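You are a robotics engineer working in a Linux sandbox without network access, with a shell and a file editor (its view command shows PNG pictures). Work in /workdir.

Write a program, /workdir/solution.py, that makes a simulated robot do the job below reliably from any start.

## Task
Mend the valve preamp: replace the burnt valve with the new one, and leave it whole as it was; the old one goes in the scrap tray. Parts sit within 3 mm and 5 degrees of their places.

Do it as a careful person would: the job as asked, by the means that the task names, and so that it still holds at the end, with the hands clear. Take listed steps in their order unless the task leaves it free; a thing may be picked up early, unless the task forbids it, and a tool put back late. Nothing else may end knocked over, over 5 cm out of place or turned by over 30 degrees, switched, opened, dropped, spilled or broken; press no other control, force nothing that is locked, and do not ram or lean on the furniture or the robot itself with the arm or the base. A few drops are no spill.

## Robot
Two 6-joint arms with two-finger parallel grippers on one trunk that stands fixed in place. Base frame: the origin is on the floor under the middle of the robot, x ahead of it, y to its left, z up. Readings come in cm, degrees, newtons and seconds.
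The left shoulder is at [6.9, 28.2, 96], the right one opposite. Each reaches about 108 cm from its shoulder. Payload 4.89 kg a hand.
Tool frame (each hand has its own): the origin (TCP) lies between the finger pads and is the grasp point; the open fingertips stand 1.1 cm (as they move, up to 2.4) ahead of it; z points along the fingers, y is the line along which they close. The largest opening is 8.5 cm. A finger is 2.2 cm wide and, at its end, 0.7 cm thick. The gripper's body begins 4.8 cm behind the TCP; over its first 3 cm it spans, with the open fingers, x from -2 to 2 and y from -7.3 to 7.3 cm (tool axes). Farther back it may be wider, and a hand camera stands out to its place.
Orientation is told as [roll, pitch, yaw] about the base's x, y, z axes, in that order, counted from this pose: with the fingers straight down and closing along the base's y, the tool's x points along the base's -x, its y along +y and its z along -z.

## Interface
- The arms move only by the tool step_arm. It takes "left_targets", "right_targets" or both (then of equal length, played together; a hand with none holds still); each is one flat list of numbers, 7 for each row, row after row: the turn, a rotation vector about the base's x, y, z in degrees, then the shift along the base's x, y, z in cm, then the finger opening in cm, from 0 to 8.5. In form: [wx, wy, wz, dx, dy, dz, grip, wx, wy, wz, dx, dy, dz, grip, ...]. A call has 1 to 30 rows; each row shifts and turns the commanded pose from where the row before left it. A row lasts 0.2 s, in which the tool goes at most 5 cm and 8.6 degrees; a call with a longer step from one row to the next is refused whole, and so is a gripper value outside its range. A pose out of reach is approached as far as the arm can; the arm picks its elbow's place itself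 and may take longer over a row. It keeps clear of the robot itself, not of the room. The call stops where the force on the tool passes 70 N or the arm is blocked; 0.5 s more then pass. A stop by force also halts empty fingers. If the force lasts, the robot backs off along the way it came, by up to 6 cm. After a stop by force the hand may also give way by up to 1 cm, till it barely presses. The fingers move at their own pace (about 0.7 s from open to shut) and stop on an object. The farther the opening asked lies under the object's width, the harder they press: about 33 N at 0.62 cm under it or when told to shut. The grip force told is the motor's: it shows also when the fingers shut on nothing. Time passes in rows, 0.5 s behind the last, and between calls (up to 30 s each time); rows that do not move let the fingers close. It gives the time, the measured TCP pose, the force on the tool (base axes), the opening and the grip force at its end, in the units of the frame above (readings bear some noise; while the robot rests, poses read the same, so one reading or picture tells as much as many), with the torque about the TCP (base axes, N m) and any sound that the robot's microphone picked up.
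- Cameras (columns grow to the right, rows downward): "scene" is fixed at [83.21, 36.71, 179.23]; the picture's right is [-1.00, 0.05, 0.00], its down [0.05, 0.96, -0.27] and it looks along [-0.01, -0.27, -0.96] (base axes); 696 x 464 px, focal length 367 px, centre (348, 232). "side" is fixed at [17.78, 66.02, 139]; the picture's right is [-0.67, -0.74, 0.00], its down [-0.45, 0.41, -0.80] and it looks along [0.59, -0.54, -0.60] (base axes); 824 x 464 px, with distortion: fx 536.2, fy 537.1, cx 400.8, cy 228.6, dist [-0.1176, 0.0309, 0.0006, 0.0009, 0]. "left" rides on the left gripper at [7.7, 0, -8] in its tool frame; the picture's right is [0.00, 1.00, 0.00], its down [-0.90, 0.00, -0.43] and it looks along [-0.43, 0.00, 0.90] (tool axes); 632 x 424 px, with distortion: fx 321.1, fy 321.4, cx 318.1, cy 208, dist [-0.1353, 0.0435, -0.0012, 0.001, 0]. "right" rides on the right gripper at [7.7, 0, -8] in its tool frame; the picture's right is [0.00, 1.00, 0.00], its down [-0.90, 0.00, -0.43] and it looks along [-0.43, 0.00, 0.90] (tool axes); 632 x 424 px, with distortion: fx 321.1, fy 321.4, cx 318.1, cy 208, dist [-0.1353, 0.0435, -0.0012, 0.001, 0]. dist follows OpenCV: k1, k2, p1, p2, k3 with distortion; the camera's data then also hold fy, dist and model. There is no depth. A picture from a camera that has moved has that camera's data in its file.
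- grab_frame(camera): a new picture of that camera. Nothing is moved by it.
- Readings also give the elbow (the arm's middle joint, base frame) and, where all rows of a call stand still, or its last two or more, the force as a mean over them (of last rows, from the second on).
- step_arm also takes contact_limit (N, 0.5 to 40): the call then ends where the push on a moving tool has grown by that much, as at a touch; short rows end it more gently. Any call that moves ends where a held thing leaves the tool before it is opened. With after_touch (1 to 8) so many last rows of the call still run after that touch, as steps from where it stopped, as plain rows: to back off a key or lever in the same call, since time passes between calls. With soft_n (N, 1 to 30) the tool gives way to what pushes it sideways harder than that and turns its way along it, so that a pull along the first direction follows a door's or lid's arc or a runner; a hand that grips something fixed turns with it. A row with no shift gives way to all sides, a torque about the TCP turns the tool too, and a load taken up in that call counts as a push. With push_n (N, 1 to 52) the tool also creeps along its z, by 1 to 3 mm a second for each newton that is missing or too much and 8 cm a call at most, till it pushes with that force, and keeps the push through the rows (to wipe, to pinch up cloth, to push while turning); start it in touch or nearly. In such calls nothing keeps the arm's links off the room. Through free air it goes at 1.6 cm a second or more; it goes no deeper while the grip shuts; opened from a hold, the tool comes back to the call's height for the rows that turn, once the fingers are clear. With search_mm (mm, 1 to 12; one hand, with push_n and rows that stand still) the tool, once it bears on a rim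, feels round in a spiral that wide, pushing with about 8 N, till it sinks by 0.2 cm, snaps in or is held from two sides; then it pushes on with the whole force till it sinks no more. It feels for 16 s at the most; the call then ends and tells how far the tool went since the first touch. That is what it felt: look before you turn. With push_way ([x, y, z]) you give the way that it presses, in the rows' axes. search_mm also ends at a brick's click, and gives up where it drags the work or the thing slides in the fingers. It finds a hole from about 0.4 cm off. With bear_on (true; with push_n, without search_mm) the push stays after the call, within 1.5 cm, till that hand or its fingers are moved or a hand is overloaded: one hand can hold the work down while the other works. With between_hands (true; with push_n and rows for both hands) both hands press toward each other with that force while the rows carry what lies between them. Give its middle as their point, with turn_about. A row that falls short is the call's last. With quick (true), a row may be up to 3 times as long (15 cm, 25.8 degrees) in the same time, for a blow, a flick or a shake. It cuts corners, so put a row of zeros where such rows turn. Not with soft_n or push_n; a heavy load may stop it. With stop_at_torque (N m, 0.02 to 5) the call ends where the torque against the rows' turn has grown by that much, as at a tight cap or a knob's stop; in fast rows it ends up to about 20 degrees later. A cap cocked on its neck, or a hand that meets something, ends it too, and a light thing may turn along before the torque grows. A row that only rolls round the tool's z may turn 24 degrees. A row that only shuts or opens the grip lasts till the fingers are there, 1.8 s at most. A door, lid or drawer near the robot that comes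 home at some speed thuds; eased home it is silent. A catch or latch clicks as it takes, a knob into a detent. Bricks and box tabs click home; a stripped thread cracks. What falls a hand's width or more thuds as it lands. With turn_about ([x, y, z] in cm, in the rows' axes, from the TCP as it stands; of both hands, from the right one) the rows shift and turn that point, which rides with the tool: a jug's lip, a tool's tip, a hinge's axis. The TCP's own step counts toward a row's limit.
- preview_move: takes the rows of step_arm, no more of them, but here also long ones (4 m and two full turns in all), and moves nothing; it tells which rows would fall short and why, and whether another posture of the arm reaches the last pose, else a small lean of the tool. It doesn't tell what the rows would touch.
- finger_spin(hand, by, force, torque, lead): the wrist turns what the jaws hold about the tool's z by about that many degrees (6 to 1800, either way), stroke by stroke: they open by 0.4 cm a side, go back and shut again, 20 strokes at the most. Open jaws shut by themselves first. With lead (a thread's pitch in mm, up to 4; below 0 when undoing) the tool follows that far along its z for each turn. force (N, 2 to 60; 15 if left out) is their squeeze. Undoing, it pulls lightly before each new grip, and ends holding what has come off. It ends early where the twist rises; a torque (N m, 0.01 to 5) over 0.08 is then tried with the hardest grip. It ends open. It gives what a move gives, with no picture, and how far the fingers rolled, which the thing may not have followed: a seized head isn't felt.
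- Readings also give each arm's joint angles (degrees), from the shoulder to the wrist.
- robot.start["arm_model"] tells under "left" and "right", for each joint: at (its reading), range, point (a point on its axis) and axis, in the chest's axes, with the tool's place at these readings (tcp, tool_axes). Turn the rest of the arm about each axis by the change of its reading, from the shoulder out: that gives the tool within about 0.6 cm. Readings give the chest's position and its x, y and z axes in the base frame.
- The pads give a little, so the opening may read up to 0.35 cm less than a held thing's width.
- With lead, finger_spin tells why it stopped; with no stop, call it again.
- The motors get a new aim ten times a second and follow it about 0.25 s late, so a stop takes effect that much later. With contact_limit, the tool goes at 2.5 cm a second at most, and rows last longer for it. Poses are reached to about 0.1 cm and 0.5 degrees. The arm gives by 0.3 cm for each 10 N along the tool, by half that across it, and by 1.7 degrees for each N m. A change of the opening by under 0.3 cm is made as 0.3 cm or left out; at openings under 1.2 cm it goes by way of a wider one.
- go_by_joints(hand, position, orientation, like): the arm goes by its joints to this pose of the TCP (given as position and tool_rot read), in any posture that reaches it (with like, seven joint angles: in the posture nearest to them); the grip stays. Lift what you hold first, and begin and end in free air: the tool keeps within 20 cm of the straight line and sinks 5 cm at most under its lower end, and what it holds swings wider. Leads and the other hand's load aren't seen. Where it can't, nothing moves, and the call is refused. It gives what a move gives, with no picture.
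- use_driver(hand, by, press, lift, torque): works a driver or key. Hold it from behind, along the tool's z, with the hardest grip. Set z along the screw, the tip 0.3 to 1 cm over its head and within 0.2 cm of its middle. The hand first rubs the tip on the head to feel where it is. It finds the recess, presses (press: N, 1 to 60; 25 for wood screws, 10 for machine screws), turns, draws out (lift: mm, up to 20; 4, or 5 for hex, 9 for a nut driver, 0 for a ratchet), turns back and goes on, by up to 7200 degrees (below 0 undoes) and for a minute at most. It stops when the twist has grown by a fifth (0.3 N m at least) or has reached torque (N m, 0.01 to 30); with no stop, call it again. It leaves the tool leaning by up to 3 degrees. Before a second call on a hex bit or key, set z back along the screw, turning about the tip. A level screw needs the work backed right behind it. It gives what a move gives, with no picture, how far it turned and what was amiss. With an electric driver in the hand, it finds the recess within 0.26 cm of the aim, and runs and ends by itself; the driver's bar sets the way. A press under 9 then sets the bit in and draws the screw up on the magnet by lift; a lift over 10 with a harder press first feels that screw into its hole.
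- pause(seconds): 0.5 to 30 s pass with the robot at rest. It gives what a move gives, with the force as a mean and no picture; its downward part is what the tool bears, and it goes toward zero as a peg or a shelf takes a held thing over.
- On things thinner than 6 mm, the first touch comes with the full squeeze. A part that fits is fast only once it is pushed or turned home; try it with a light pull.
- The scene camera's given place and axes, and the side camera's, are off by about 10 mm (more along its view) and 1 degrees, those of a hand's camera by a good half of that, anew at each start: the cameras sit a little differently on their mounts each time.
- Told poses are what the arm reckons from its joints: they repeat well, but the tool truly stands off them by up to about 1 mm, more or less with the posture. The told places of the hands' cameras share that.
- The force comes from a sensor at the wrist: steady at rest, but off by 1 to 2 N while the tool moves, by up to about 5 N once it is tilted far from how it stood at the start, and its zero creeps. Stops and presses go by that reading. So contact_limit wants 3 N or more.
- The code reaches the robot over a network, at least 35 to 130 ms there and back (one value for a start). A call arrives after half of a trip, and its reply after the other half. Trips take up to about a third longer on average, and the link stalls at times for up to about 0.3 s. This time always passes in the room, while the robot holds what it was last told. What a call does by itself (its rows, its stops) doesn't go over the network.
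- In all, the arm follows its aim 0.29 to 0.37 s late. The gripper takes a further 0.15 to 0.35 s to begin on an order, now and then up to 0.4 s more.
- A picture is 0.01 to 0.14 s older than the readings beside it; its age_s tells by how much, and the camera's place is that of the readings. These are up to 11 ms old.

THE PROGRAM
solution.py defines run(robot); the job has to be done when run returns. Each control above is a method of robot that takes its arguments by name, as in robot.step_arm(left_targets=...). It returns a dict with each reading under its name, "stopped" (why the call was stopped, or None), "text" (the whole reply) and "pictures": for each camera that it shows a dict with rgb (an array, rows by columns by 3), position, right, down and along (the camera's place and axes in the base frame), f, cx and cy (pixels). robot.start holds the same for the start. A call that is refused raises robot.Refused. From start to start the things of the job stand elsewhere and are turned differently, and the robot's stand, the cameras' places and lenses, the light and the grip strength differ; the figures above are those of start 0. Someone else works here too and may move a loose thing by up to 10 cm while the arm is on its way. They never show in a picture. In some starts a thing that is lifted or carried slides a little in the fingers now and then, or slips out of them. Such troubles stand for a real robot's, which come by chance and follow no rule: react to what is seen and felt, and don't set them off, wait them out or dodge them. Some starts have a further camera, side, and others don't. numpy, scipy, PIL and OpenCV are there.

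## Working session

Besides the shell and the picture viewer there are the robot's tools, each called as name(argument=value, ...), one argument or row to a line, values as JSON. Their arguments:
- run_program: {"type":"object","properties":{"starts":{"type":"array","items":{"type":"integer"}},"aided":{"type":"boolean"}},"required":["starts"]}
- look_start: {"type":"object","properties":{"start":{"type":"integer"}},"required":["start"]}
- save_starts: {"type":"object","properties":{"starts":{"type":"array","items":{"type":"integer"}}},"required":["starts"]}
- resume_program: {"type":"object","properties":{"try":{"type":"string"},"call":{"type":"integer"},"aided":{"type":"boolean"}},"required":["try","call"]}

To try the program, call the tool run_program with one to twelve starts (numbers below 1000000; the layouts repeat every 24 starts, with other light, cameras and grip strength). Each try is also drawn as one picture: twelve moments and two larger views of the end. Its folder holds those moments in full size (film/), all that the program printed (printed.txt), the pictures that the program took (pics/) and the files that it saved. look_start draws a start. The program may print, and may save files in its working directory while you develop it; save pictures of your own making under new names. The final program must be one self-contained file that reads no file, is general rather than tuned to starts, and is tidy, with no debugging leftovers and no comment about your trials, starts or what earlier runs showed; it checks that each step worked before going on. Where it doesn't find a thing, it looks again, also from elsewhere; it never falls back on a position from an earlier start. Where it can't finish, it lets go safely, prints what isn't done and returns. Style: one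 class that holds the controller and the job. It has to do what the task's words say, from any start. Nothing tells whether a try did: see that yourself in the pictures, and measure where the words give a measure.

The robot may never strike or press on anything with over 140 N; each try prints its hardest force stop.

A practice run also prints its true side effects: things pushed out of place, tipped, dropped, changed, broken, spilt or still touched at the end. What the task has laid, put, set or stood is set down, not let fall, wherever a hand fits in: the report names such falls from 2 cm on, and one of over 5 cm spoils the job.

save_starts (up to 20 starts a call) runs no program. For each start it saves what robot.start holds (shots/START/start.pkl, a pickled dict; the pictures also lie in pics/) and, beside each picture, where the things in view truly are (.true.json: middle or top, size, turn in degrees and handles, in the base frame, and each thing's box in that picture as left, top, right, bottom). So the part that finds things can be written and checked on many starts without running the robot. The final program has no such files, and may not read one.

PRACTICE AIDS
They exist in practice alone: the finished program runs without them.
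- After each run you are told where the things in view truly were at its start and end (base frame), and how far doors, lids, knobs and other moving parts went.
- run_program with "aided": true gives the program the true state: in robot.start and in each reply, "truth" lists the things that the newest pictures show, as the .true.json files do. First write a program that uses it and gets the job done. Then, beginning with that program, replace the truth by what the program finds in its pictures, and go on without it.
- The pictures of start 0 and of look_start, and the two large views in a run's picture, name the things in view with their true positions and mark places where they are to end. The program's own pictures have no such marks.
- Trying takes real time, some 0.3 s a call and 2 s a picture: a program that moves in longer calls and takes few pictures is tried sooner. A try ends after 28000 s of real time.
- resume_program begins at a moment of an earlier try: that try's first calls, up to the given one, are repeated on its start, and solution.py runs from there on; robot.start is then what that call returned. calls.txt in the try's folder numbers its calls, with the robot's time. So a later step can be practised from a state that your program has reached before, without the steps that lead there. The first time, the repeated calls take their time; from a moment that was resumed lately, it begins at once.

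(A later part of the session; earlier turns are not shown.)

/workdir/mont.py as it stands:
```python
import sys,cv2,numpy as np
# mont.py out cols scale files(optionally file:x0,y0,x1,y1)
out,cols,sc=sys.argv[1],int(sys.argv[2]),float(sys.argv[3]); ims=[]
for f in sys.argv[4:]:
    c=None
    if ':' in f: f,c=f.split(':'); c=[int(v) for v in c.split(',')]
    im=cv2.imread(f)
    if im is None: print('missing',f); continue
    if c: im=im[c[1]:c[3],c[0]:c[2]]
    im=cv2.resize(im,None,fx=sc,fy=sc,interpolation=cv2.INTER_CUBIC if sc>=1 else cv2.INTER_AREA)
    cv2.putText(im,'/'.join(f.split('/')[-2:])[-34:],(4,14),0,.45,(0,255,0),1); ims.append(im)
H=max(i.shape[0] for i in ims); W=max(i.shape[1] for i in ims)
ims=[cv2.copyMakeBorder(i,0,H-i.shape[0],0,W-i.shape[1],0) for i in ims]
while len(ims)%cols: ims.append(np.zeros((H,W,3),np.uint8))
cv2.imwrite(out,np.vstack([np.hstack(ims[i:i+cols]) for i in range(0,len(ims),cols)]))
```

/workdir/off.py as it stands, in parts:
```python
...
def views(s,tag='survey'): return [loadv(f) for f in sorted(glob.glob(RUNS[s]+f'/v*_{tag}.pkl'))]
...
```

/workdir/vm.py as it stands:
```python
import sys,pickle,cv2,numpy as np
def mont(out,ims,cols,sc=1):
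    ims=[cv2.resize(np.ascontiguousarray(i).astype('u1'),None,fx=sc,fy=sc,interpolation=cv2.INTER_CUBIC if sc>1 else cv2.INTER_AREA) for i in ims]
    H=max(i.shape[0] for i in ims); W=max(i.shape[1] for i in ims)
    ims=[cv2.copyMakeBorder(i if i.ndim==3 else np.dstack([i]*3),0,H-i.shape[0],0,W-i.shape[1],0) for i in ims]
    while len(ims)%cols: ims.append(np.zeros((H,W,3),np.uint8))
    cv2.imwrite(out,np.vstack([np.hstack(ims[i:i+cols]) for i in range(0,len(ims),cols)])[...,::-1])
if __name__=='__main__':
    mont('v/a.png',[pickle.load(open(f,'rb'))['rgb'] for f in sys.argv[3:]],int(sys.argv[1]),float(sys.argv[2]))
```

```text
e cage set    t=  17.0 w=5.2 g=37.5 ([0.0, -0.0, -2.3], -90.0, 0) stopped in row 1 (left hand): the force on the tool changed by as much as was asked; the c []
shield grip   t=  29.9 w=2.88 g=39.3 ([-0.0, -0.0, -2.8], -90.0, 0)  []
shield up2    t=  31.8 w=2.88 g=38.7 ([-0.0, 0.0, -2.8], -90.0, 0)  ['heard: pop']
shield up9    t=  33.0 w=2.88 g=38.5 ([-0.0, 0.0, -2.7], -90.0, 0)  []
shield side   t=  34.7 w=2.88 g=39.2 ([-0.0, -0.0, -2.8], -90.0, 0)  []
shield down   t=  36.2 w=2.88 g=38.3 ([-0.0, 0.0, -2.8], -90.0, 0)  []
shield set    t=  38.4 w=2.88 g=39.4 ([-0.1, -0.0, -2.8], -90.0, 0) stopped in row 1 (left hand): the force on the tool changed by as much as was asked; the c []
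 valve grip   t=  48.2 w=2.08 g=38.8 ([0.0, -0.0, -2.1], -90.0, 0)  []
 valve up2    t=  49.2 w=2.08 g=39.1 ([0.0, -0.1, -2.1], -90.0, 0)  ['heard: pop']
 valve up9    t=  50.4 w=2.08 g=38.5 ([0.0, -0.0, -2.1], -90.0, 0)  []
 valve side   t=  52.2 w=2.08 g=38.9 ([0.1, -0.0, -2.1], -89.0, 0)  []
 valve down   t=  53.7 w=2.08 g=39.3 ([0.0, -0.0, -2.2], -90.0, 0)  []
 valve set    t=  55.9 w=2.08 g=38.4 ([0.0, -0.0, -2.1], -90.0, 0) stopped in row 1 (left hand): the force on the tool changed by as much as was asked; the c []

start 14: the program ran to its end; ended at 59 s after 51 calls; force stops 0; side effects: none; picture: runs/013_start14/film.png
truly, at the start (base frame, cm): clear valve middle [82.0, 13.8, 79.0], turned -90.0 degrees; clear valve middle [82.0, 9.0, 79.0], turned -90.0 degrees; new valve middle [91.7, -16.7, 72.1], turned -123.0 degrees; valve shield middle [82.0, 13.8, 79.1], turned -90.0 degrees; valve shield middle [82.0, 9.0, 79.1], turned -90.0 degrees; valve shield middle [82.0, 4.2, 79.1], turned -90.0 degrees; valve cage middle [82.0, 9.0, 79.7], turned -90.0 degrees; burnt valve middle [82.0, 4.2, 79.0], turned -90.0 degrees; scrap tray top [77.0, -12.5, 71.4], turned -90.0 degrees; leaflet middle [81.0, 43.2, 80.4], turned -68.0 degrees; valve preamp middle [85.0, 9.0, 75.9], turned -90.0 degrees; scrap tray middle [77.0, -12.5, 72.3], turned -90.0 degrees
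truly, at the end (base frame, cm): new valve middle [91.7, -16.7, 72.1], turned -123.0 degrees; valve shield middle [82.0, 13.8, 79.1], turned -90.0 degrees; valve shield middle [82.0, 9.0, 79.1], turned -90.0 degrees; valve shield middle [72.0, 1.2, 74.3], turned -90.0 degrees; valve cage middle [72.0, 16.0, 74.9], turned -90.0 degrees; burnt valve middle [77.1, -12.5, 74.4], turned -90.0 degrees; scrap tray top [77.0, -12.5, 71.4], turned -90.0 degrees; scrap tray middle [77.0, -12.5, 72.3], turned -90.0 degrees; valve holder middle [88.2, -10.8, 71.7], turned -97.0 degrees; valve preamp middle [85.0, 9.0, 75.9], turned -90.0 degrees; felt cleaning block middle [101.0, -20.0, 72.6], turned -78.0 degrees; cord tester middle [105.0, -6.5, 72.6], turned -90.0 degrees; plain spare plug middle [102.9, 5.8, 71.4], turned -82.0 degrees
truly, parts that move: test button slides from 0 (shut) to 2 (open) mm: -0 at the start, -0 to -0 on the way, -0 at the end
e cage grip   t=   9.6 w=5.2 g=36.1 ([0.0, 0.1, -2.3], -90.0, 0)  []
e cage up2    t=  10.6 w=5.2 g=36.3 ([0.0, 0.0, -2.2], -90.0, 0)  ['heard: pop']
e cage up9    t=  11.8 w=5.2 g=36.4 ([0.0, 0.0, -2.2], -90.0, 0)  []
e cage side   t=  13.7 w=5.2 g=36.6 ([0.0, 0.0, -2.3], -90.0, 0)  []
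e cage down   t=  15.0 w=5.2 g=36.6 ([-0.0, 0.0, -2.3], -90.0, 0)  []
e cage set    t=  17.1 w=5.2 g=36.5 ([0.0, 0.0, -2.3], -90.0, 0) stopped in row 1 (left hand): the force on the tool changed by as much as was asked; the c []
shield grip   t=  29.7 w=2.88 g=36.6 ([0.1, -0.0, -2.7], -90.0, 0)  []
shield up2    t=  31.5 w=2.88 g=37.4 ([0.0, -0.1, -2.7], -90.0, 0)  ['heard: pop']
shield up9    t=  32.7 w=2.88 g=36.7 ([0.0, 0.0, -2.7], -90.0, 0)  []
shield side   t=  34.0 w=2.88 g=36.6 ([0.0, -0.0, -2.7], -90.0, 0)  []
shield down   t=  35.6 w=2.88 g=36.8 ([0.1, -0.0, -2.6], -90.0, 0)  []
shield set    t=  37.8 w=2.88 g=36.9 ([0.1, -0.0, -2.7], -90.0, 0) stopped in row 1 (left hand): the force on the tool changed by as much as was asked; the c []
 valve grip   t=  47.4 w=2.08 g=36.5 ([0.0, 0.0, -2.2], -90.0, 0)  []
 valve up2    t=  48.4 w=2.08 g=36.9 ([0.0, 0.0, -2.1], -90.0, 0)  ['heard: pop']
 valve up9    t=  49.7 w=2.08 g=36.6 ([0.0, 0.0, -2.2], -90.0, 0)  []
 valve side   t=  51.7 w=2.08 g=36.8 ([0.0, 0.0, -2.2], -90.0, 0)  []
 valve down   t=  53.3 w=2.08 g=36.6 ([0.0, 0.0, -2.2], -90.0, 0)  []
 valve set    t=  55.4 w=2.08 g=36.5 ([0.0, 0.0, -2.2], -90.0, 0) stopped in row 1 (left hand): the force on the tool changed by as much as was asked; the c []

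start 23: the program ran to its end; ended at 59 s after 51 calls; force stops 0; side effects: none; picture: runs/013_start23/film.png
truly, at the start (base frame, cm): clear valve middle [82.0, 13.8, 79.0], turned -90.0 degrees; clear valve middle [82.0, 9.0, 79.0], turned -90.0 degrees; new valve middle [97.1, 1.4, 72.0], turned 6.0 degrees; valve shield middle [82.0, 13.8, 79.1], turned -90.0 degrees; valve shield middle [82.0, 9.0, 79.1], turned -90.0 degrees; valve shield middle [82.0, 4.2, 79.1], turned -90.0 degrees; valve cage middle [82.0, 9.0, 79.7], turned -90.0 degrees; burnt valve middle [82.0, 4.2, 79.0], turned -90.0 degrees; scrap tray top [77.0, -12.5, 71.4], turned -90.0 degrees; scrap tray middle [77.0, -12.5, 72.3], turned -90.0 degrees
truly, at the end (base frame, cm): clear valve middle [82.0, 13.8, 79.0], turned -90.0 degrees; clear valve middle [82.0, 9.0, 79.0], turned -90.0 degrees; new valve middle [97.1, 1.4, 72.0], turned 6.0 degrees; valve shield middle [82.0, 13.8, 79.1], turned -90.0 degrees; valve shield middle [82.0, 9.0, 79.1], turned -90.0 degrees; valve shield middle [72.0, 1.2, 74.3], turned -90.0 degrees; valve cage middle [72.0, 16.0, 74.9], turned -90.0 degrees; burnt valve middle [76.9, -12.5, 74.4], turned -90.0 degrees; scrap tray top [77.0, -12.5, 71.4], turned -90.0 degrees; scrap tray middle [77.0, -12.5, 72.3], turned -90.0 degrees; valve holder middle [88.5, -10.5, 71.7], turned -90.0 degrees; valve preamp middle [85.0, 9.0, 75.9], turned -90.0 degrees; felt cleaning block middle [101.0, -20.0, 72.6], turned -78.0 degrees; test button middle [103.2, -6.5, 74.6], slid to -0.0 (shut 0.0, open 0.2); cord tester middle [105.0, -6.5, 72.6], turned -90.0 degrees; plain spare plug middle [102.9, 5.8, 71.4], turned -82.0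 degrees
truly, parts that move: test button slides from 0 (shut) to 2 (open) mm: -0 at the start, -0 to -0 on the way, -0 at the end
e cage grip   t=   9.4 w=5.22 g=32.1 ([-0.0, 0.1, -2.3], -90.0, 0)  []
e cage up2    t=  10.7 w=5.22 g=31.9 ([0.0, 0.1, -2.2], -90.0, 0)  ['heard: pop']
e cage up9    t=  12.0 w=5.22 g=31.8 ([-0.0, 0.0, -2.3], -90.0, 0)  []
e cage side   t=  13.6 w=5.22 g=31.3 ([0.0, 0.0, -2.3], -90.0, 0)  []
e cage down   t=  15.1 w=5.22 g=31.6 ([-0.0, 0.0, -2.4], -90.0, 0)  []
e cage set    t=  17.3 w=5.22 g=32.4 ([-0.0, -0.0, -2.3], -90.0, 0) stopped in row 1 (left hand): the force on the tool changed by as much as was asked; the c []
shield grip   t=  29.7 w=2.89 g=32.3 ([-0.1, -0.0, -2.9], -90.0, 0)  []
shield up2    t=  30.8 w=2.89 g=31.7 ([-0.1, -0.0, -2.9], -90.0, 0)  ['heard: pop']
shield up9    t=  32.0 w=2.89 g=31.9 ([-0.1, -0.0, -2.9], -90.0, 1)  []
shield side   t=  33.6 w=2.89 g=31.6 ([-0.1, -0.1, -2.8], -90.0, 0)  []
shield down   t=  35.1 w=2.89 g=31.6 ([-0.1, -0.1, -2.9], -90.0, 0)  []
shield set    t=  37.3 w=2.89 g=31.8 ([-0.0, 0.0, -2.9], -90.0, 0) stopped in row 1 (left hand): the force on the tool changed by as much as was asked; the c []
 valve grip   t=  47.4 w=2.07 g=31.5 ([-0.0, -0.0, -2.3], -90.0, 0)  []
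 valve up2    t=  48.5 w=2.07 g=31.7 ([-0.1, -0.0, -2.2], -90.0, 0)  ['heard: pop']
 valve up9    t=  49.8 w=2.07 g=31.7 ([-0.1, -0.0, -2.2], -90.0, 1)  []
 valve side   t=  51.7 w=2.07 g=31.8 ([-0.1, 0.0, -2.2], -90.0, 0)  []
 valve down   t=  53.1 w=2.07 g=31.6 ([-0.1, -0.0, -2.3], -90.0, 0)  []
 valve set    t=  55.4 w=2.07 g=32.4 ([-0.1, -0.0, -2.3], -90.0, 0) stopped in row 1 (left hand): the force on the tool changed by as much as was asked; the c []

start 24: the program ran to its end; ended at 58 s after 51 calls; force stops 0; side effects: none; picture: runs/013_start24/film.png
truly, at the start (base frame, cm): clear valve middle [82.0, 18.8, 79.0], turned -90.0 degrees; clear valve middle [82.0, 14.0, 79.0], turned -90.0 degrees; new valve middle [100.3, -3.2, 72.0], turned 148.0 degrees; valve shield middle [82.0, 18.8, 79.1], turned -90.0 degrees; valve shield middle [82.0, 14.0, 79.1], turned -90.0 degrees; valve shield middle [82.0, 9.2, 79.1], turned -90.0 degrees; valve cage middle [82.0, 14.0, 79.7], turned -90.0 degrees; burnt valve middle [82.0, 9.2, 79.0], turned -90.0 degrees; scrap tray top [77.0, -7.5, 71.4], turned -90.0 degrees; leaflet middle [81.4, 48.9, 80.4], turned -70.0 degrees; valve preamp middle [85.0, 14.0, 75.9], turned -90.0 degrees; plain spare plug middle [100.7, 37.3, 71.4], turned -96.0 degrees
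truly, at the end (base frame, cm): clear valve middle [82.0, 18.8, 79.0], turned -90.0 degrees; clear valve middle [82.0, 14.0, 79.0], turned -90.0 degrees; new valve middle [100.3, -3.2, 72.0], turned 148.0 degrees; valve shield middle [82.0, 18.8, 79.1], turned -90.0 degrees; valve shield middle [82.0, 14.0, 79.1], turned -90.0 degrees; valve shield middle [72.0, 6.2, 74.3], turned -90.0 degrees; valve cage middle [72.0, 21.0, 74.9], turned -90.0 degrees; burnt valve middle [77.1, -7.5, 74.4], turned -90.0 degrees; scrap tray top [77.0, -7.5, 71.4], turned -90.0 degrees; scrap tray middle [77.0, -7.5, 72.3], turned -90.0 degrees; valve holder middle [88.5, -5.5, 71.7], turned -90.0 degrees; valve preamp middle [85.0, 14.0, 75.9], turned -90.0 degrees; felt cleaning block middle [101.0, -15.0, 72.6], turned -78.0 degrees; test button middle [105.8, -1.6, 74.6], slid to -0.0 (shut 0.0, open 0.2); cord tester middle [107.6, -1.6, 72.6], turned -89.0 degrees; plain spare plug middle [102.9, 10.8, 71.4], turned -82.0 degrees
truly, parts that move: test button slides from 0 (shut) to 2 (open) mm: -0 at the start, -0 to -0 on the way, -0 at the end
e cage grip   t=   9.9 w=5.2 g=36.8 ([0.0, 0.0, -2.3], -90.0, 0)  []
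e cage up2    t=  10.9 w=5.2 g=36.6 ([0.0, 0.0, -2.3], -90.0, 0)  ['heard: pop']
e cage up9    t=  12.1 w=5.2 g=37.1 ([0.0, 0.0, -2.3], -90.0, 0)  []
e cage side   t=  13.8 w=5.2 g=36.4 ([-0.0, -0.0, -2.3], -90.0, 0)  []
e cage down   t=  15.2 w=5.2 g=36.4 ([0.0, -0.1, -2.3], -90.0, 0)  []
e cage set    t=  17.3 w=5.2 g=36.2 ([0.0, -0.0, -2.3], -90.0, 0) stopped in row 1 (left hand): the force on the tool changed by as much as was asked; the c []
shield grip   t=  29.5 w=2.88 g=36.9 ([0.0, 0.0, -2.9], -90.0, 0)  []
shield up2    t=  30.5 w=2.88 g=37.1 ([0.0, 0.0, -2.8], -90.0, 0)  ['heard: pop']
shield up9    t=  31.7 w=2.88 g=36.4 ([-0.0, 0.0, -2.9], -90.0, 1)  []
shield side   t=  33.2 w=2.88 g=36.9 ([-0.0, 0.0, -2.8], -90.0, 0)  []
shield down   t=  34.7 w=2.88 g=36.6 ([0.0, 0.0, -2.9], -90.0, 0)  []
shield set    t=  36.8 w=2.88 g=36.9 ([0.0, 0.0, -2.9], -90.0, 0) stopped in row 1 (left hand): the force on the tool changed by as much as was asked; the c []
 valve grip   t=  47.0 w=2.09 g=37.2 ([0.0, 0.0, -2.2], -90.0, 0)  []
 valve up2    t=  48.0 w=2.09 g=37.3 ([0.1, 0.0, -2.1], -90.0, 0)  ['heard: pop']
 valve up9    t=  49.2 w=2.09 g=36.6 ([0.0, 0.0, -2.1], -89.0, 0)  []
 valve side   t=  51.1 w=2.09 g=36.4 ([0.0, -0.0, -2.1], -90.0, 0)  []
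 valve down   t=  52.5 w=2.09 g=37.8 ([0.1, 0.0, -2.2], -90.0, 0)  []
 valve set    t=  54.6 w=2.09 g=37.1 ([0.0, 0.0, -2.1], -90.0, 0) stopped in row 1 (left hand): the force on the tool changed by as much as was asked; the c []

start 26: the program ran to its end; ended at 59 s after 51 calls; force stops 0; side effects: none; picture: runs/013_start26/film.png
truly, at the start (base frame, cm): clear valve middle [82.0, 13.8, 79.0], turned -90.0 degrees; clear valve middle [82.0, 9.0, 79.0], turned -90.0 degrees; new valve middle [93.2, -13.2, 72.0], turned -61.0 degrees; valve shield middle [82.0, 13.8, 79.1], turned -90.0 degrees; valve shield middle [82.0, 9.0, 79.1], turned -90.0 degrees; valve shield middle [82.0, 4.2, 79.1], turned -90.0 degrees; valve cage middle [82.0, 9.0, 79.7], turned -90.0 degrees; burnt valve middle [82.0, 4.2, 79.0], turned -90.0 degrees; scrap tray top [77.0, -12.5, 71.4], turned -90.0 degrees; leaflet middle [83.3, 41.3, 80.4], turned -75.0 degrees
truly, at the end (base frame, cm): clear valve middle [82.0, 13.8, 79.0], turned -90.0 degrees; clear valve middle [82.0, 9.0, 79.0], turned -90.0 degrees; new valve middle [93.2, -13.2, 72.0], turned -61.0 degrees; valve shield middle [82.0, 13.8, 79.1], turned -90.0 degrees; valve shield middle [82.0, 9.0, 79.1], turned -90.0 degrees; valve shield middle [71.9, 1.2, 74.3], turned -90.0 degrees; valve cage middle [72.0, 16.0, 74.9], turned -90.0 degrees; burnt valve middle [77.0, -12.4, 74.4], turned -90.0 degrees; scrap tray top [77.0, -12.5, 71.4], turned -90.0 degrees; scrap tray middle [77.0, -12.5, 72.3], turned -90.0 degrees; valve holder middle [88.2, -16.5, 71.7], turned -95.0 degrees; valve preamp middle [85.0, 9.0, 75.9], turned -90.0 degrees; felt cleaning block middle [101.0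, -20.0, 72.6], turned -78.0 degrees; test button middle [103.2, -6.5, 74.6], slid to -0.0 (shut 0.0, open 0.2); cord tester middle [105.0, -6.5, 72.6], turned -90.0 degrees; plain spare plug middle [102.9, 5.8, 71.4], turned -82.0 degrees
truly, parts that move: test button slides from 0 (shut) to 2 (open) mm: -0 at the start, -0 to -0 on the way, -0 at the end
e cage grip   t=   9.4 w=5.21 g=35.8 ([-0.0, -0.0, -2.3], -90.0, 0)  []
e cage up2    t=  10.5 w=5.21 g=36.4 ([-0.1, -0.0, -2.2], -90.0, 1)  ['heard: pop']
e cage up9    t=  11.7 w=5.21 g=36.2 ([0.0, -0.1, -2.2], -90.0, 0)  []
e cage side   t=  14.2 w=5.21 g=36.5 ([-0.1, 0.0, -2.3], -90.0, 0)  []
e cage down   t=  16.5 w=5.21 g=36.2 ([0.0, -0.0, -2.3], -90.0, 0)  []
e cage set    t=  18.7 w=5.21 g=36.3 ([0.0, 0.0, -2.3], -90.0, 0) stopped in row 1 (left hand): the force on the tool changed by as much as was asked; the c []
shield grip   t=  30.9 w=2.89 g=37.2 ([0.0, 0.0, -4.4], -90.0, 0)  []
shield up2    t=  32.0 w=2.89 g=36.8 ([0.0, -0.0, -4.4], -90.0, 1)  ['heard: pop']
shield up9    t=  33.2 w=2.89 g=36.9 ([-0.1, -0.0, -4.3], -90.0, 1)  []
shield side   t=  34.7 w=2.89 g=37.2 ([-0.0, 0.0, -4.3], -90.0, 1)  []
shield down   t=  36.1 w=2.89 g=36.5 ([-0.0, 0.0, -4.4], -90.0, 1)  []
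shield set    t=  37.7 w=2.89 g=36.7 ([-0.0, -0.0, -4.4], -90.0, 1) stopped in row 1 (left hand): the force on the tool changed by as much as was asked; the c []
 valve grip   t=  47.9 w=2.09 g=37.2 ([0.0, 0.0, -2.2], -90.0, 0)  []
 valve up2    t=  49.0 w=2.09 g=36.7 ([0.0, -0.0, -2.2], -90.0, 1)  ['heard: pop']
 valve up9    t=  50.3 w=2.09 g=37.0 ([0.0, -0.0, -2.2], -90.0, 0)  []
 valve side   t=  52.2 w=2.09 g=36.8 ([-0.0, 0.1, -2.2], -90.0, 0)  []
 valve down   t=  53.6 w=2.09 g=36.9 ([0.1, 0.0, -2.2], -90.0, 0)  []
 valve set    t=  55.9 w=2.09 g=36.7 ([0.1, 0.0, -2.2], -90.0, 0) stopped in row 1 (left hand): the force on the tool changed by as much as was asked; the c []

start 27: the program ran to its end; ended at 57 s after 51 calls; force stops 0; side effects: none; picture: runs/013_start27/film.png
truly, at the start (base frame, cm): new valve middle [96.0, -6.3, 72.0], turned 134.0 degrees; valve shield middle [82.0, 13.8, 79.1], turned -90.0 degrees; valve shield middle [82.0, 9.0, 79.1], turned -90.0 degrees; valve shield middle [82.0, 4.2, 79.1], turned -90.0 degrees; valve cage middle [82.0, 9.0, 79.7], turned -90.0 degrees; scrap tray top [77.0, -12.5, 71.4], turned -90.0 degrees; scrap tray middle [77.0, -12.5, 72.3], turned -90.0 degrees
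truly, at the end (base frame, cm): clear valve middle [82.0, 13.8, 79.0], turned -90.0 degrees; clear valve middle [82.0, 9.0, 79.0], turned -90.0 degrees; new valve middle [96.0, -6.3, 72.0], turned 134.0 degrees; valve shield middle [82.0, 13.8, 79.1], turned -90.0 degrees; valve shield middle [82.0, 9.0, 79.1], turned -90.0 degrees; valve shield middle [72.0, 1.1, 74.3], turned -90.0 degrees; valve cage middle [72.0, 16.0, 74.9], turned -90.0 degrees; burnt valve middle [76.9, -12.6, 74.4], turned -90.0 degrees; scrap tray top [77.0, -12.5, 71.4], turned -90.0 degrees; scrap tray middle [77.0, -12.5, 72.3], turned -90.0 degrees; valve holder middle [88.5, -10.5, 71.7], turned -90.0 degrees; valve preamp middle [85.0, 9.0, 75.9], turned -90.0 degrees; felt cleaning block middle [101.0, -20.0, 72.6], turned -78.0 degrees; test button middle [103.2, -6.5, 74.6], slid to -0.0 (shut 0.0, open 0.2); cord tester middle [105.0, -6.5, 72.6], turned -90.0 degrees; plain spare plug middle [102.9, 5.8, 71.4], turned -82.0 degrees
truly, parts that move: test button slides from 0 (shut) to 2 (open) mm: -0 at the start, -0 to -0 on the way, -0 at the end
e cage grip   t=   9.2 w=5.21 g=43.9 ([0.0, -0.0, -2.4], -90.0, 0)  []
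e cage up2    t=  10.3 w=5.21 g=43.6 ([-0.1, -0.1, -2.3], -90.0, 1)  ['heard: pop']
e cage up9    t=  11.5 w=5.21 g=43.7 ([-0.1, -0.0, -2.2], -90.0, 1)  []
e cage side   t=  13.1 w=5.21 g=43.1 ([0.0, -0.1, -2.3], -90.0, 0)  []
e cage down   t=  14.5 w=5.21 g=44.0 ([-0.0, -0.0, -2.4], -91.0, 0)  []
e cage set    t=  16.7 w=5.21 g=43.7 ([-0.0, -0.0, -2.4], -90.0, 0) stopped in row 1 (left hand): the force on the tool changed by as much as was asked; the c []
shield grip   t=  28.6 w=2.89 g=43.6 ([-0.0, -0.1, -2.9], -90.0, 0)  []
shield up2    t=  29.6 w=2.89 g=44.5 ([0.0, -0.1, -2.8], -91.0, 0)  ['heard: pop']
shield up9    t=  30.9 w=2.89 g=43.9 ([-0.0, -0.2, -2.8], -90.0, 0)  []
shield side   t=  32.3 w=2.89 g=43.8 ([0.0, -0.1, -2.8], -91.0, 0)  []
shield down   t=  33.7 w=2.89 g=43.5 ([-0.0, -0.1, -2.9], -91.0, 0)  []
shield set    t=  35.9 w=2.89 g=44.2 ([-0.1, -0.1, -2.9], -90.0, 0) stopped in row 1 (left hand): the force on the tool changed by as much as was asked; the c []
 valve grip   t=  45.8 w=2.09 g=43.9 ([0.0, -0.1, -2.2], -90.0, 0)  []
 valve up2    t=  46.8 w=2.09 g=43.7 ([-0.0, -0.2, -2.2], -90.0, 0)  ['heard: pop']
 valve up9    t=  48.1 w=2.09 g=43.7 ([0.0, -0.1, -2.1], -90.0, 0)  []
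 valve side   t=  49.9 w=2.09 g=43.8 ([-0.1, -0.1, -2.2], -90.0, 0)  []
 valve down   t=  51.5 w=2.09 g=43.5 ([-0.1, -0.1, -2.2], -91.0, 0)  []
 valve set    t=  53.7 w=2.09 g=43.9 ([-0.1, -0.1, -2.2], -90.0, 0) stopped in row 1 (left hand): the force on the tool changed by as much as was asked; the c []

start 31: the program ran to its end; ended at 53 s after 51 calls; force stops 0; side effects: none; picture: runs/013_start31/film.png
truly, at the start (base frame, cm): clear valve middle [77.0, 13.8, 79.0], turned -90.0 degrees; clear valve middle [77.0, 9.0, 79.0], turned -90.0 degrees; new valve middle [91.2, -8.0, 72.0], turned 107.0 degrees; valve shield middle [77.0, 13.8, 79.1], turned -90.0 degrees; valve shield middle [77.0, 9.0, 79.1], turned -90.0 degrees; valve shield middle [77.0, 4.2, 79.1], turned -90.0 degrees; valve cage middle [77.0, 9.0, 79.7], turned -90.0 degrees; burnt valve middle [77.0, 4.2, 79.0], turned -90.0 degrees; scrap tray top [72.0, -12.5, 71.4], turned -90.0 degrees; scrap tray middle [72.0, -12.5, 72.3], turned -90.0 degrees; leaflet middle [76.8, 45.0, 80.4], turned -70.0 degrees
truly, at the end (base frame, cm): clear valve middle [77.0, 13.8, 79.0], turned -90.0 degrees; clear valve middle [77.0, 9.0, 79.0], turned -90.0 degrees; new valve middle [91.2, -8.0, 72.0], turned 107.0 degrees; valve shield middle [77.0, 13.8, 79.1], turned -90.0 degrees; valve shield middle [77.0, 9.0, 79.1], turned -90.0 degrees; valve shield middle [67.0, 1.2, 74.3], turned -90.0 degrees; valve cage middle [67.0, 15.9, 74.9], turned -90.0 degrees; burnt valve middle [72.1, -12.5, 74.4], turned -90.0 degrees; scrap tray top [72.0, -12.5, 71.4], turned -90.0 degrees; scrap tray middle [72.0, -12.5, 72.3], turned -90.0 degrees; valve holder middle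 [83.5, -10.5, 71.7], turned -90.0 degrees; valve preamp middle [80.0, 9.0, 75.9], turned -90.0 degrees; test button middle [98.2, -6.5, 74.6], slid to -0.0 (shut 0.0, open 0.2); felt cleaning block middle [96.0, -20.0, 72.6], turned -78.0 degrees; cord tester middle [100.0, -6.5, 72.6], turned -90.0 degrees; plain spare plug middle [97.9, 5.8, 71.4], turned -82.0 degrees
truly, parts that move: test button slides from 0 (shut) to 2 (open) mm: -0 at the start, -0 to -0 on the way, -0 at the end
e cage grip   t=   8.9 w=5.2 g=34.1 ([-0.0, -0.1, -2.3], -90.0, 0)  []
e cage up2    t=   9.8 w=5.2 g=34.0 ([-0.1, -0.1, -2.2], -90.0, 0)  ['heard: pop']
e cage up9    t=  10.9 w=5.2 g=34.2 ([-0.0, -0.0, -2.3], -90.0, 0)  []
e cage side   t=  12.4 w=5.2 g=33.7 ([-0.1, -0.1, -2.3], -90.0, 0)  []
e cage down   t=  13.7 w=5.2 g=33.9 ([-0.1, -0.1, -2.3], -90.0, 0)  []
e cage set    t=  15.7 w=5.2 g=33.9 ([-0.0, -0.1, -2.3], -90.0, 0) stopped in row 1 (left hand): the force on the tool changed by as much as was asked; the c []
shield grip   t=  27.1 w=2.89 g=34.8 ([0.0, 0.0, -2.9], -90.0, 0)  []
shield up2    t=  28.1 w=2.89 g=35.0 ([-0.0, 0.1, -2.9], -89.0, 0)  ['heard: pop']
shield up9    t=  29.2 w=2.89 g=34.3 ([-0.0, 0.0, -2.9], -90.0, 1)  []
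shield side   t=  30.6 w=2.89 g=35.0 ([0.0, 0.0, -2.9], -90.0, 0)  []
shield down   t=  31.9 w=2.89 g=35.1 ([0.0, 0.0, -2.9], -90.0, 0)  []
shield set    t=  34.0 w=2.89 g=34.2 ([0.0, 0.0, -2.9], -90.0, 0) stopped in row 1 (left hand): the force on the tool changed by as much as was asked; the c []
 valve grip   t=  43.2 w=2.08 g=34.8 ([0.1, 0.0, -2.2], -90.0, 0)  []
 valve up2    t=  44.1 w=2.08 g=35.2 ([0.1, 0.0, -2.1], -89.0, 1)  ['heard: pop']
 valve up9    t=  45.2 w=2.08 g=34.8 ([0.1, 0.0, -2.2], -90.0, 1)  []
 valve side   t=  46.9 w=2.08 g=34.2 ([0.0, -0.0, -2.1], -90.0, 0)  []
 valve down   t=  48.2 w=2.08 g=34.2 ([0.0, -0.0, -2.1], -90.0, 0)  []
 valve set    t=  50.2 w=2.08 g=34.6 ([0.1, 0.1, -2.1], -90.0, 0) stopped in row 1 (left hand): the force on the tool changed by as much as was asked; the c []

start 38: the program ran to its end; ended at 58 s after 51 calls; force stops 0; side effects: none; picture: runs/013_start38/film.png
truly, at the start (base frame, cm): clear valve middle [82.0, 9.0, 79.0], turned -90.0 degrees; new valve middle [91.7, -16.7, 72.1], turned -123.0 degrees; valve shield middle [82.0, 13.8, 79.1], turned -90.0 degrees; valve shield middle [82.0, 9.0, 79.1], turned -90.0 degrees; valve shield middle [82.0, 4.2, 79.1], turned -90.0 degrees; valve cage middle [82.0, 9.0, 79.7], turned -90.0 degrees; burnt valve middle [82.0, 4.2, 79.0], turned -90.0 degrees; scrap tray top [77.0, -12.5, 71.4], turned -90.0 degrees
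truly, at the end (base frame, cm): clear valve middle [82.0, 13.8, 79.0], turned -90.0 degrees; clear valve middle [82.0, 9.0, 79.0], turned -90.0 degrees; new valve middle [91.7, -16.7, 72.1], turned -123.0 degrees; valve shield middle [82.0, 13.8, 79.1], turned -90.0 degrees; valve shield middle [82.0, 9.0, 79.1], turned -90.0 degrees; valve shield middle [71.9, 1.2, 74.3], turned -90.0 degrees; valve cage middle [71.9, 15.9, 74.9], turned -90.0 degrees; burnt valve middle [76.9, -12.5, 74.4], turned -90.0 degrees; scrap tray top [77.0, -12.5, 71.4], turned -90.0 degrees; scrap tray middle [77.0, -12.5, 72.3], turned -90.0 degrees; valve holder middle [88.2, -10.8, 71.7], turned -97.0 degrees; valve preamp middle [85.0, 9.0, 75.9], turned -90.0 degrees; felt cleaning block middle [101.0, -20.0, 72.6], turned -78.0 degrees; test button middle [103.2, -6.5, 74.6], slid to -0.0 (shut 0.0, open 0.2); cord tester middle [105.0, -6.5, 72.6], turned -90.0 degrees; plain spare plug middle [102.9, 5.8, 71.4], turned -82.0 degrees
truly, parts that move: test button slides from 0 (shut) to 2 (open) mm: -0 at the start, -0 to -0 on the way, -0 at the end
e cage grip   t=  11.1 w=5.21 g=30.5 ([-0.0, 0.0, -2.3], -90.0, 0)  []
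e cage up2    t=  12.2 w=5.21 g=29.7 ([-0.0, -0.0, -2.2], -90.0, 1)  ['heard: pop']
e cage up9    t=  13.4 w=5.21 g=29.8 ([-0.0, 0.0, -2.3], -90.0, 0)  []
e cage side   t=  14.9 w=5.21 g=30.0 ([0.0, -0.0, -2.2], -90.0, 0)  []
e cage down   t=  16.3 w=5.21 g=30.0 ([-0.1, -0.0, -2.3], -90.0, 0)  []
e cage set    t=  18.4 w=5.21 g=29.5 ([-0.1, 0.0, -2.3], -90.0, 0) stopped in row 1 (left hand): the force on the tool changed by as much as was asked; the c []
shield grip   t=  30.3 w=2.89 g=30.4 ([-0.1, -0.0, -2.9], -90.0, 0)  []
shield up2    t=  31.3 w=2.89 g=30.7 ([-0.0, -0.1, -2.8], -90.0, 1)  ['heard: pop']
shield up9    t=  32.4 w=2.89 g=30.9 ([-0.1, 0.0, -2.9], -90.0, 0)  []
shield side   t=  33.8 w=2.89 g=30.8 ([-0.1, 0.0, -2.9], -90.0, 1)  []
shield down   t=  35.2 w=2.89 g=30.5 ([-0.0, 0.0, -2.9], -90.0, 0)  []
shield set    t=  37.2 w=2.89 g=31.4 ([-0.1, -0.0, -2.9], -90.0, 0) stopped in row 1 (left hand): the force on the tool changed by as much as was asked; the c []
 valve grip   t=  47.0 w=2.07 g=30.9 ([-0.1, -0.0, -2.2], -90.0, 0)  []
 valve up2    t=  47.9 w=2.07 g=30.7 ([-0.1, -0.1, -2.2], -90.0, 0)  ['heard: pop']
 valve up9    t=  49.1 w=2.07 g=30.6 ([-0.1, -0.0, -2.2], -90.0, 1)  []
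 valve side   t=  50.9 w=2.07 g=31.3 ([-0.0, -0.1, -2.2], -90.0, 0)  []
 valve down   t=  52.2 w=2.07 g=31.2 ([-0.1, -0.0, -2.2], -90.0, 0)  []
 valve set    t=  54.3 w=2.07 g=30.6 ([-0.1, 0.0, -2.2], -90.0, 0) stopped in row 1 (left hand): the force on the tool changed by as much as was asked; the c []

start 47: the program ran to its end; ended at 60 s after 51 calls; force stops 0; side effects: none; picture: runs/013_start47/film.png
truly, at the start (base frame, cm): new valve middle [97.1, 1.4, 72.0], turned 6.0 degrees; valve shield middle [82.0, 13.8, 79.1], turned -90.0 degrees; valve shield middle [82.0, 9.0, 79.1], turned -90.0 degrees; valve shield middle [82.0, 4.2, 79.1], turned -90.0 degrees; valve cage middle [82.0, 9.0, 79.7], turned -90.0 degrees; scrap tray top [77.0, -12.5, 71.4], turned -90.0 degrees; leaflet middle [83.0, 44.8, 80.4], turned -74.0 degrees; valve preamp middle [85.0, 9.0, 75.9], turned -90.0 degrees
truly, at the end (base frame, cm): clear valve middle [82.0, 13.8, 79.0], turned -90.0 degrees; new valve middle [97.1, 1.4, 72.0], turned 6.0 degrees; valve shield middle [82.0, 13.8, 79.1], turned -90.0 degrees; valve shield middle [82.0, 9.0, 79.1], turned -90.0 degrees; valve shield middle [71.9, 1.2, 74.3], turned -90.0 degrees; valve cage middle [72.0, 16.0, 74.9], turned -90.0 degrees; burnt valve middle [77.0, -12.6, 74.4], turned -106.0 degrees; scrap tray top [77.0, -12.5, 71.4], turned -90.0 degrees; scrap tray middle [77.0, -12.5, 72.3], turned -90.0 degrees; valve holder middle [88.5, -10.5, 71.7], turned -90.0 degrees; valve preamp middle [85.0, 9.0, 75.9], turned -90.0 degrees; felt cleaning block middle [101.0, -20.0, 72.6], turned -78.0 degrees; test button middle [103.2, -6.5, 74.6], slid to -0.0 (shut 0.0, open 0.2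); cord tester middle [105.0, -6.5, 72.6], turned -90.0 degrees; plain spare plug middle [102.9, 5.8, 71.4], turned -82.0 degrees; banded spare plug middle [105.4, 12.9, 71.4], turned -78.0 degrees
truly, parts that move: test button slides from 0 (shut) to 2 (open) mm: -0 at the start, -0 to -0 on the way, -0 at the end
e cage grip   t=   9.6 w=5.2 g=40.0 ([-0.0, 0.0, -2.3], -90.0, 0)  []
e cage up2    t=  10.7 w=5.2 g=40.3 ([-0.0, 0.0, -2.3], -90.0, 0)  ['heard: pop']
e cage up9    t=  12.0 w=5.2 g=40.5 ([-0.0, -0.0, -2.3], -90.0, 0)  []
e cage side   t=  13.8 w=5.2 g=40.4 ([0.0, 0.0, -2.4], -90.0, 0)  []
e cage down   t=  15.2 w=5.2 g=40.6 ([-0.0, 0.0, -2.7], -90.0, 0)  []
e cage set    t=  17.2 w=5.2 g=40.2 ([-0.0, 0.0, -2.9], -90.0, 0) stopped in row 1 (left hand): the force on the tool changed by as much as was asked; the c []
shield grip   t=  29.7 w=2.88 g=41.0 ([-0.0, -0.1, -2.9], -90.0, 0)  []
shield up2    t=  30.8 w=2.88 g=40.7 ([0.0, -0.1, -2.9], -90.0, 0)  ['heard: pop']
shield up9    t=  32.1 w=2.88 g=40.9 ([-0.1, -0.1, -2.9], -90.0, 0)  []
shield side   t=  33.6 w=2.88 g=41.1 ([-0.0, -0.0, -2.9], -90.0, 0)  []
shield down   t=  35.3 w=2.88 g=41.2 ([-0.0, -0.0, -2.9], -90.0, 0)  []
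shield set    t=  37.4 w=2.88 g=41.0 ([-0.1, -0.0, -2.9], -90.0, 0) stopped in row 1 (left hand): the force on the tool changed by as much as was asked; the c []
 valve grip   t=  48.0 w=2.08 g=40.9 ([0.0, -0.0, -2.2], -90.0, 0)  []
 valve up2    t=  49.1 w=2.08 g=41.3 ([-0.0, -0.1, -2.2], -90.0, 1)  ['heard: pop']
 valve up9    t=  50.4 w=2.08 g=41.5 ([-0.0, -0.1, -2.2], -91.0, 0)  []
 valve side   t=  52.4 w=2.08 g=40.7 ([-0.0, -0.1, -2.2], -106.0, 0)  []
 valve down   t=  53.9 w=2.08 g=40.4 ([0.0, -0.1, -2.1], -106.0, 0)  []
 valve set    t=  56.1 w=2.08 g=41.2 ([-0.0, -0.1, -2.2], -106.0, 0) stopped in row 1 (left hand): the force on the tool changed by as much as was asked; the c []
```

```bash
cd /workdir
ls runs/013_start7/pics | head -30 | tr '\n' ' '; P=runs/013_start7/pics; F=($(ls $P/*left.png)); ./py mont.py v/a.png 3 0.75 ${F[3]} ${F[5]} ${F[6]} ${F[9]} ${F[11]} ${F[12]} ${F[15]} ${F[16]} ${F[17]}
```

```text
000_left.json 000_left.png 000_right.json 000_right.png 000_scene.json 000_scene.png 000_side.json 000_side.png 006_left.json 006_left.png 008_left.json 008_left.png 010_left.json 010_left.png 013_left.json 013_left.png 015_left.json 015_left.png 017_left.json 017_left.png 027_left.json 027_left.png 029_left.json 029_left.png 031_left.json 031_left.png 033_left.json 033_left.png 036_left.json 036_left.png 
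```

View /workdir/v/a.png

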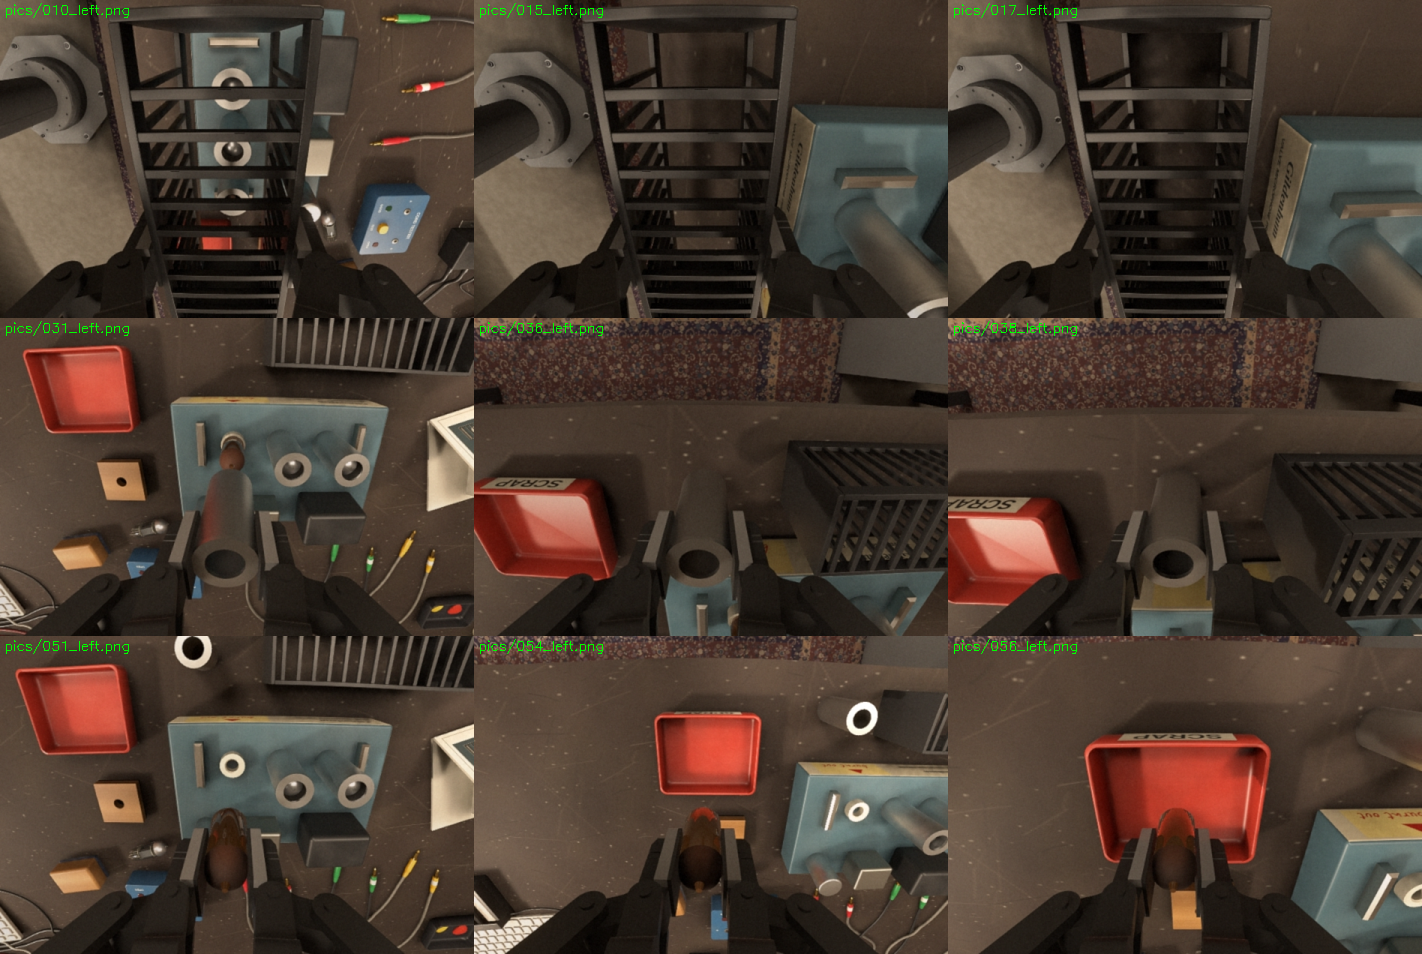

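```bash
cd /workdir && cat > t/t6.py <<'E'
from off import *
ims=[]
for s in (0,18):
    v=views(s)[2]; ims.append((255*(v.rgb/255)**.6)[250:424,150:250])
for f in ('051','036'):
    im=cv2.imread(f'runs/013_start7/pics/{f}_left.png')[...,::-1]; ims.append((255*(im/255)**.6)[240:414,215:315])
mont('v/a.png',ims,4,3.6)
E
./py t/t6.py
```

```text
(no output)
```

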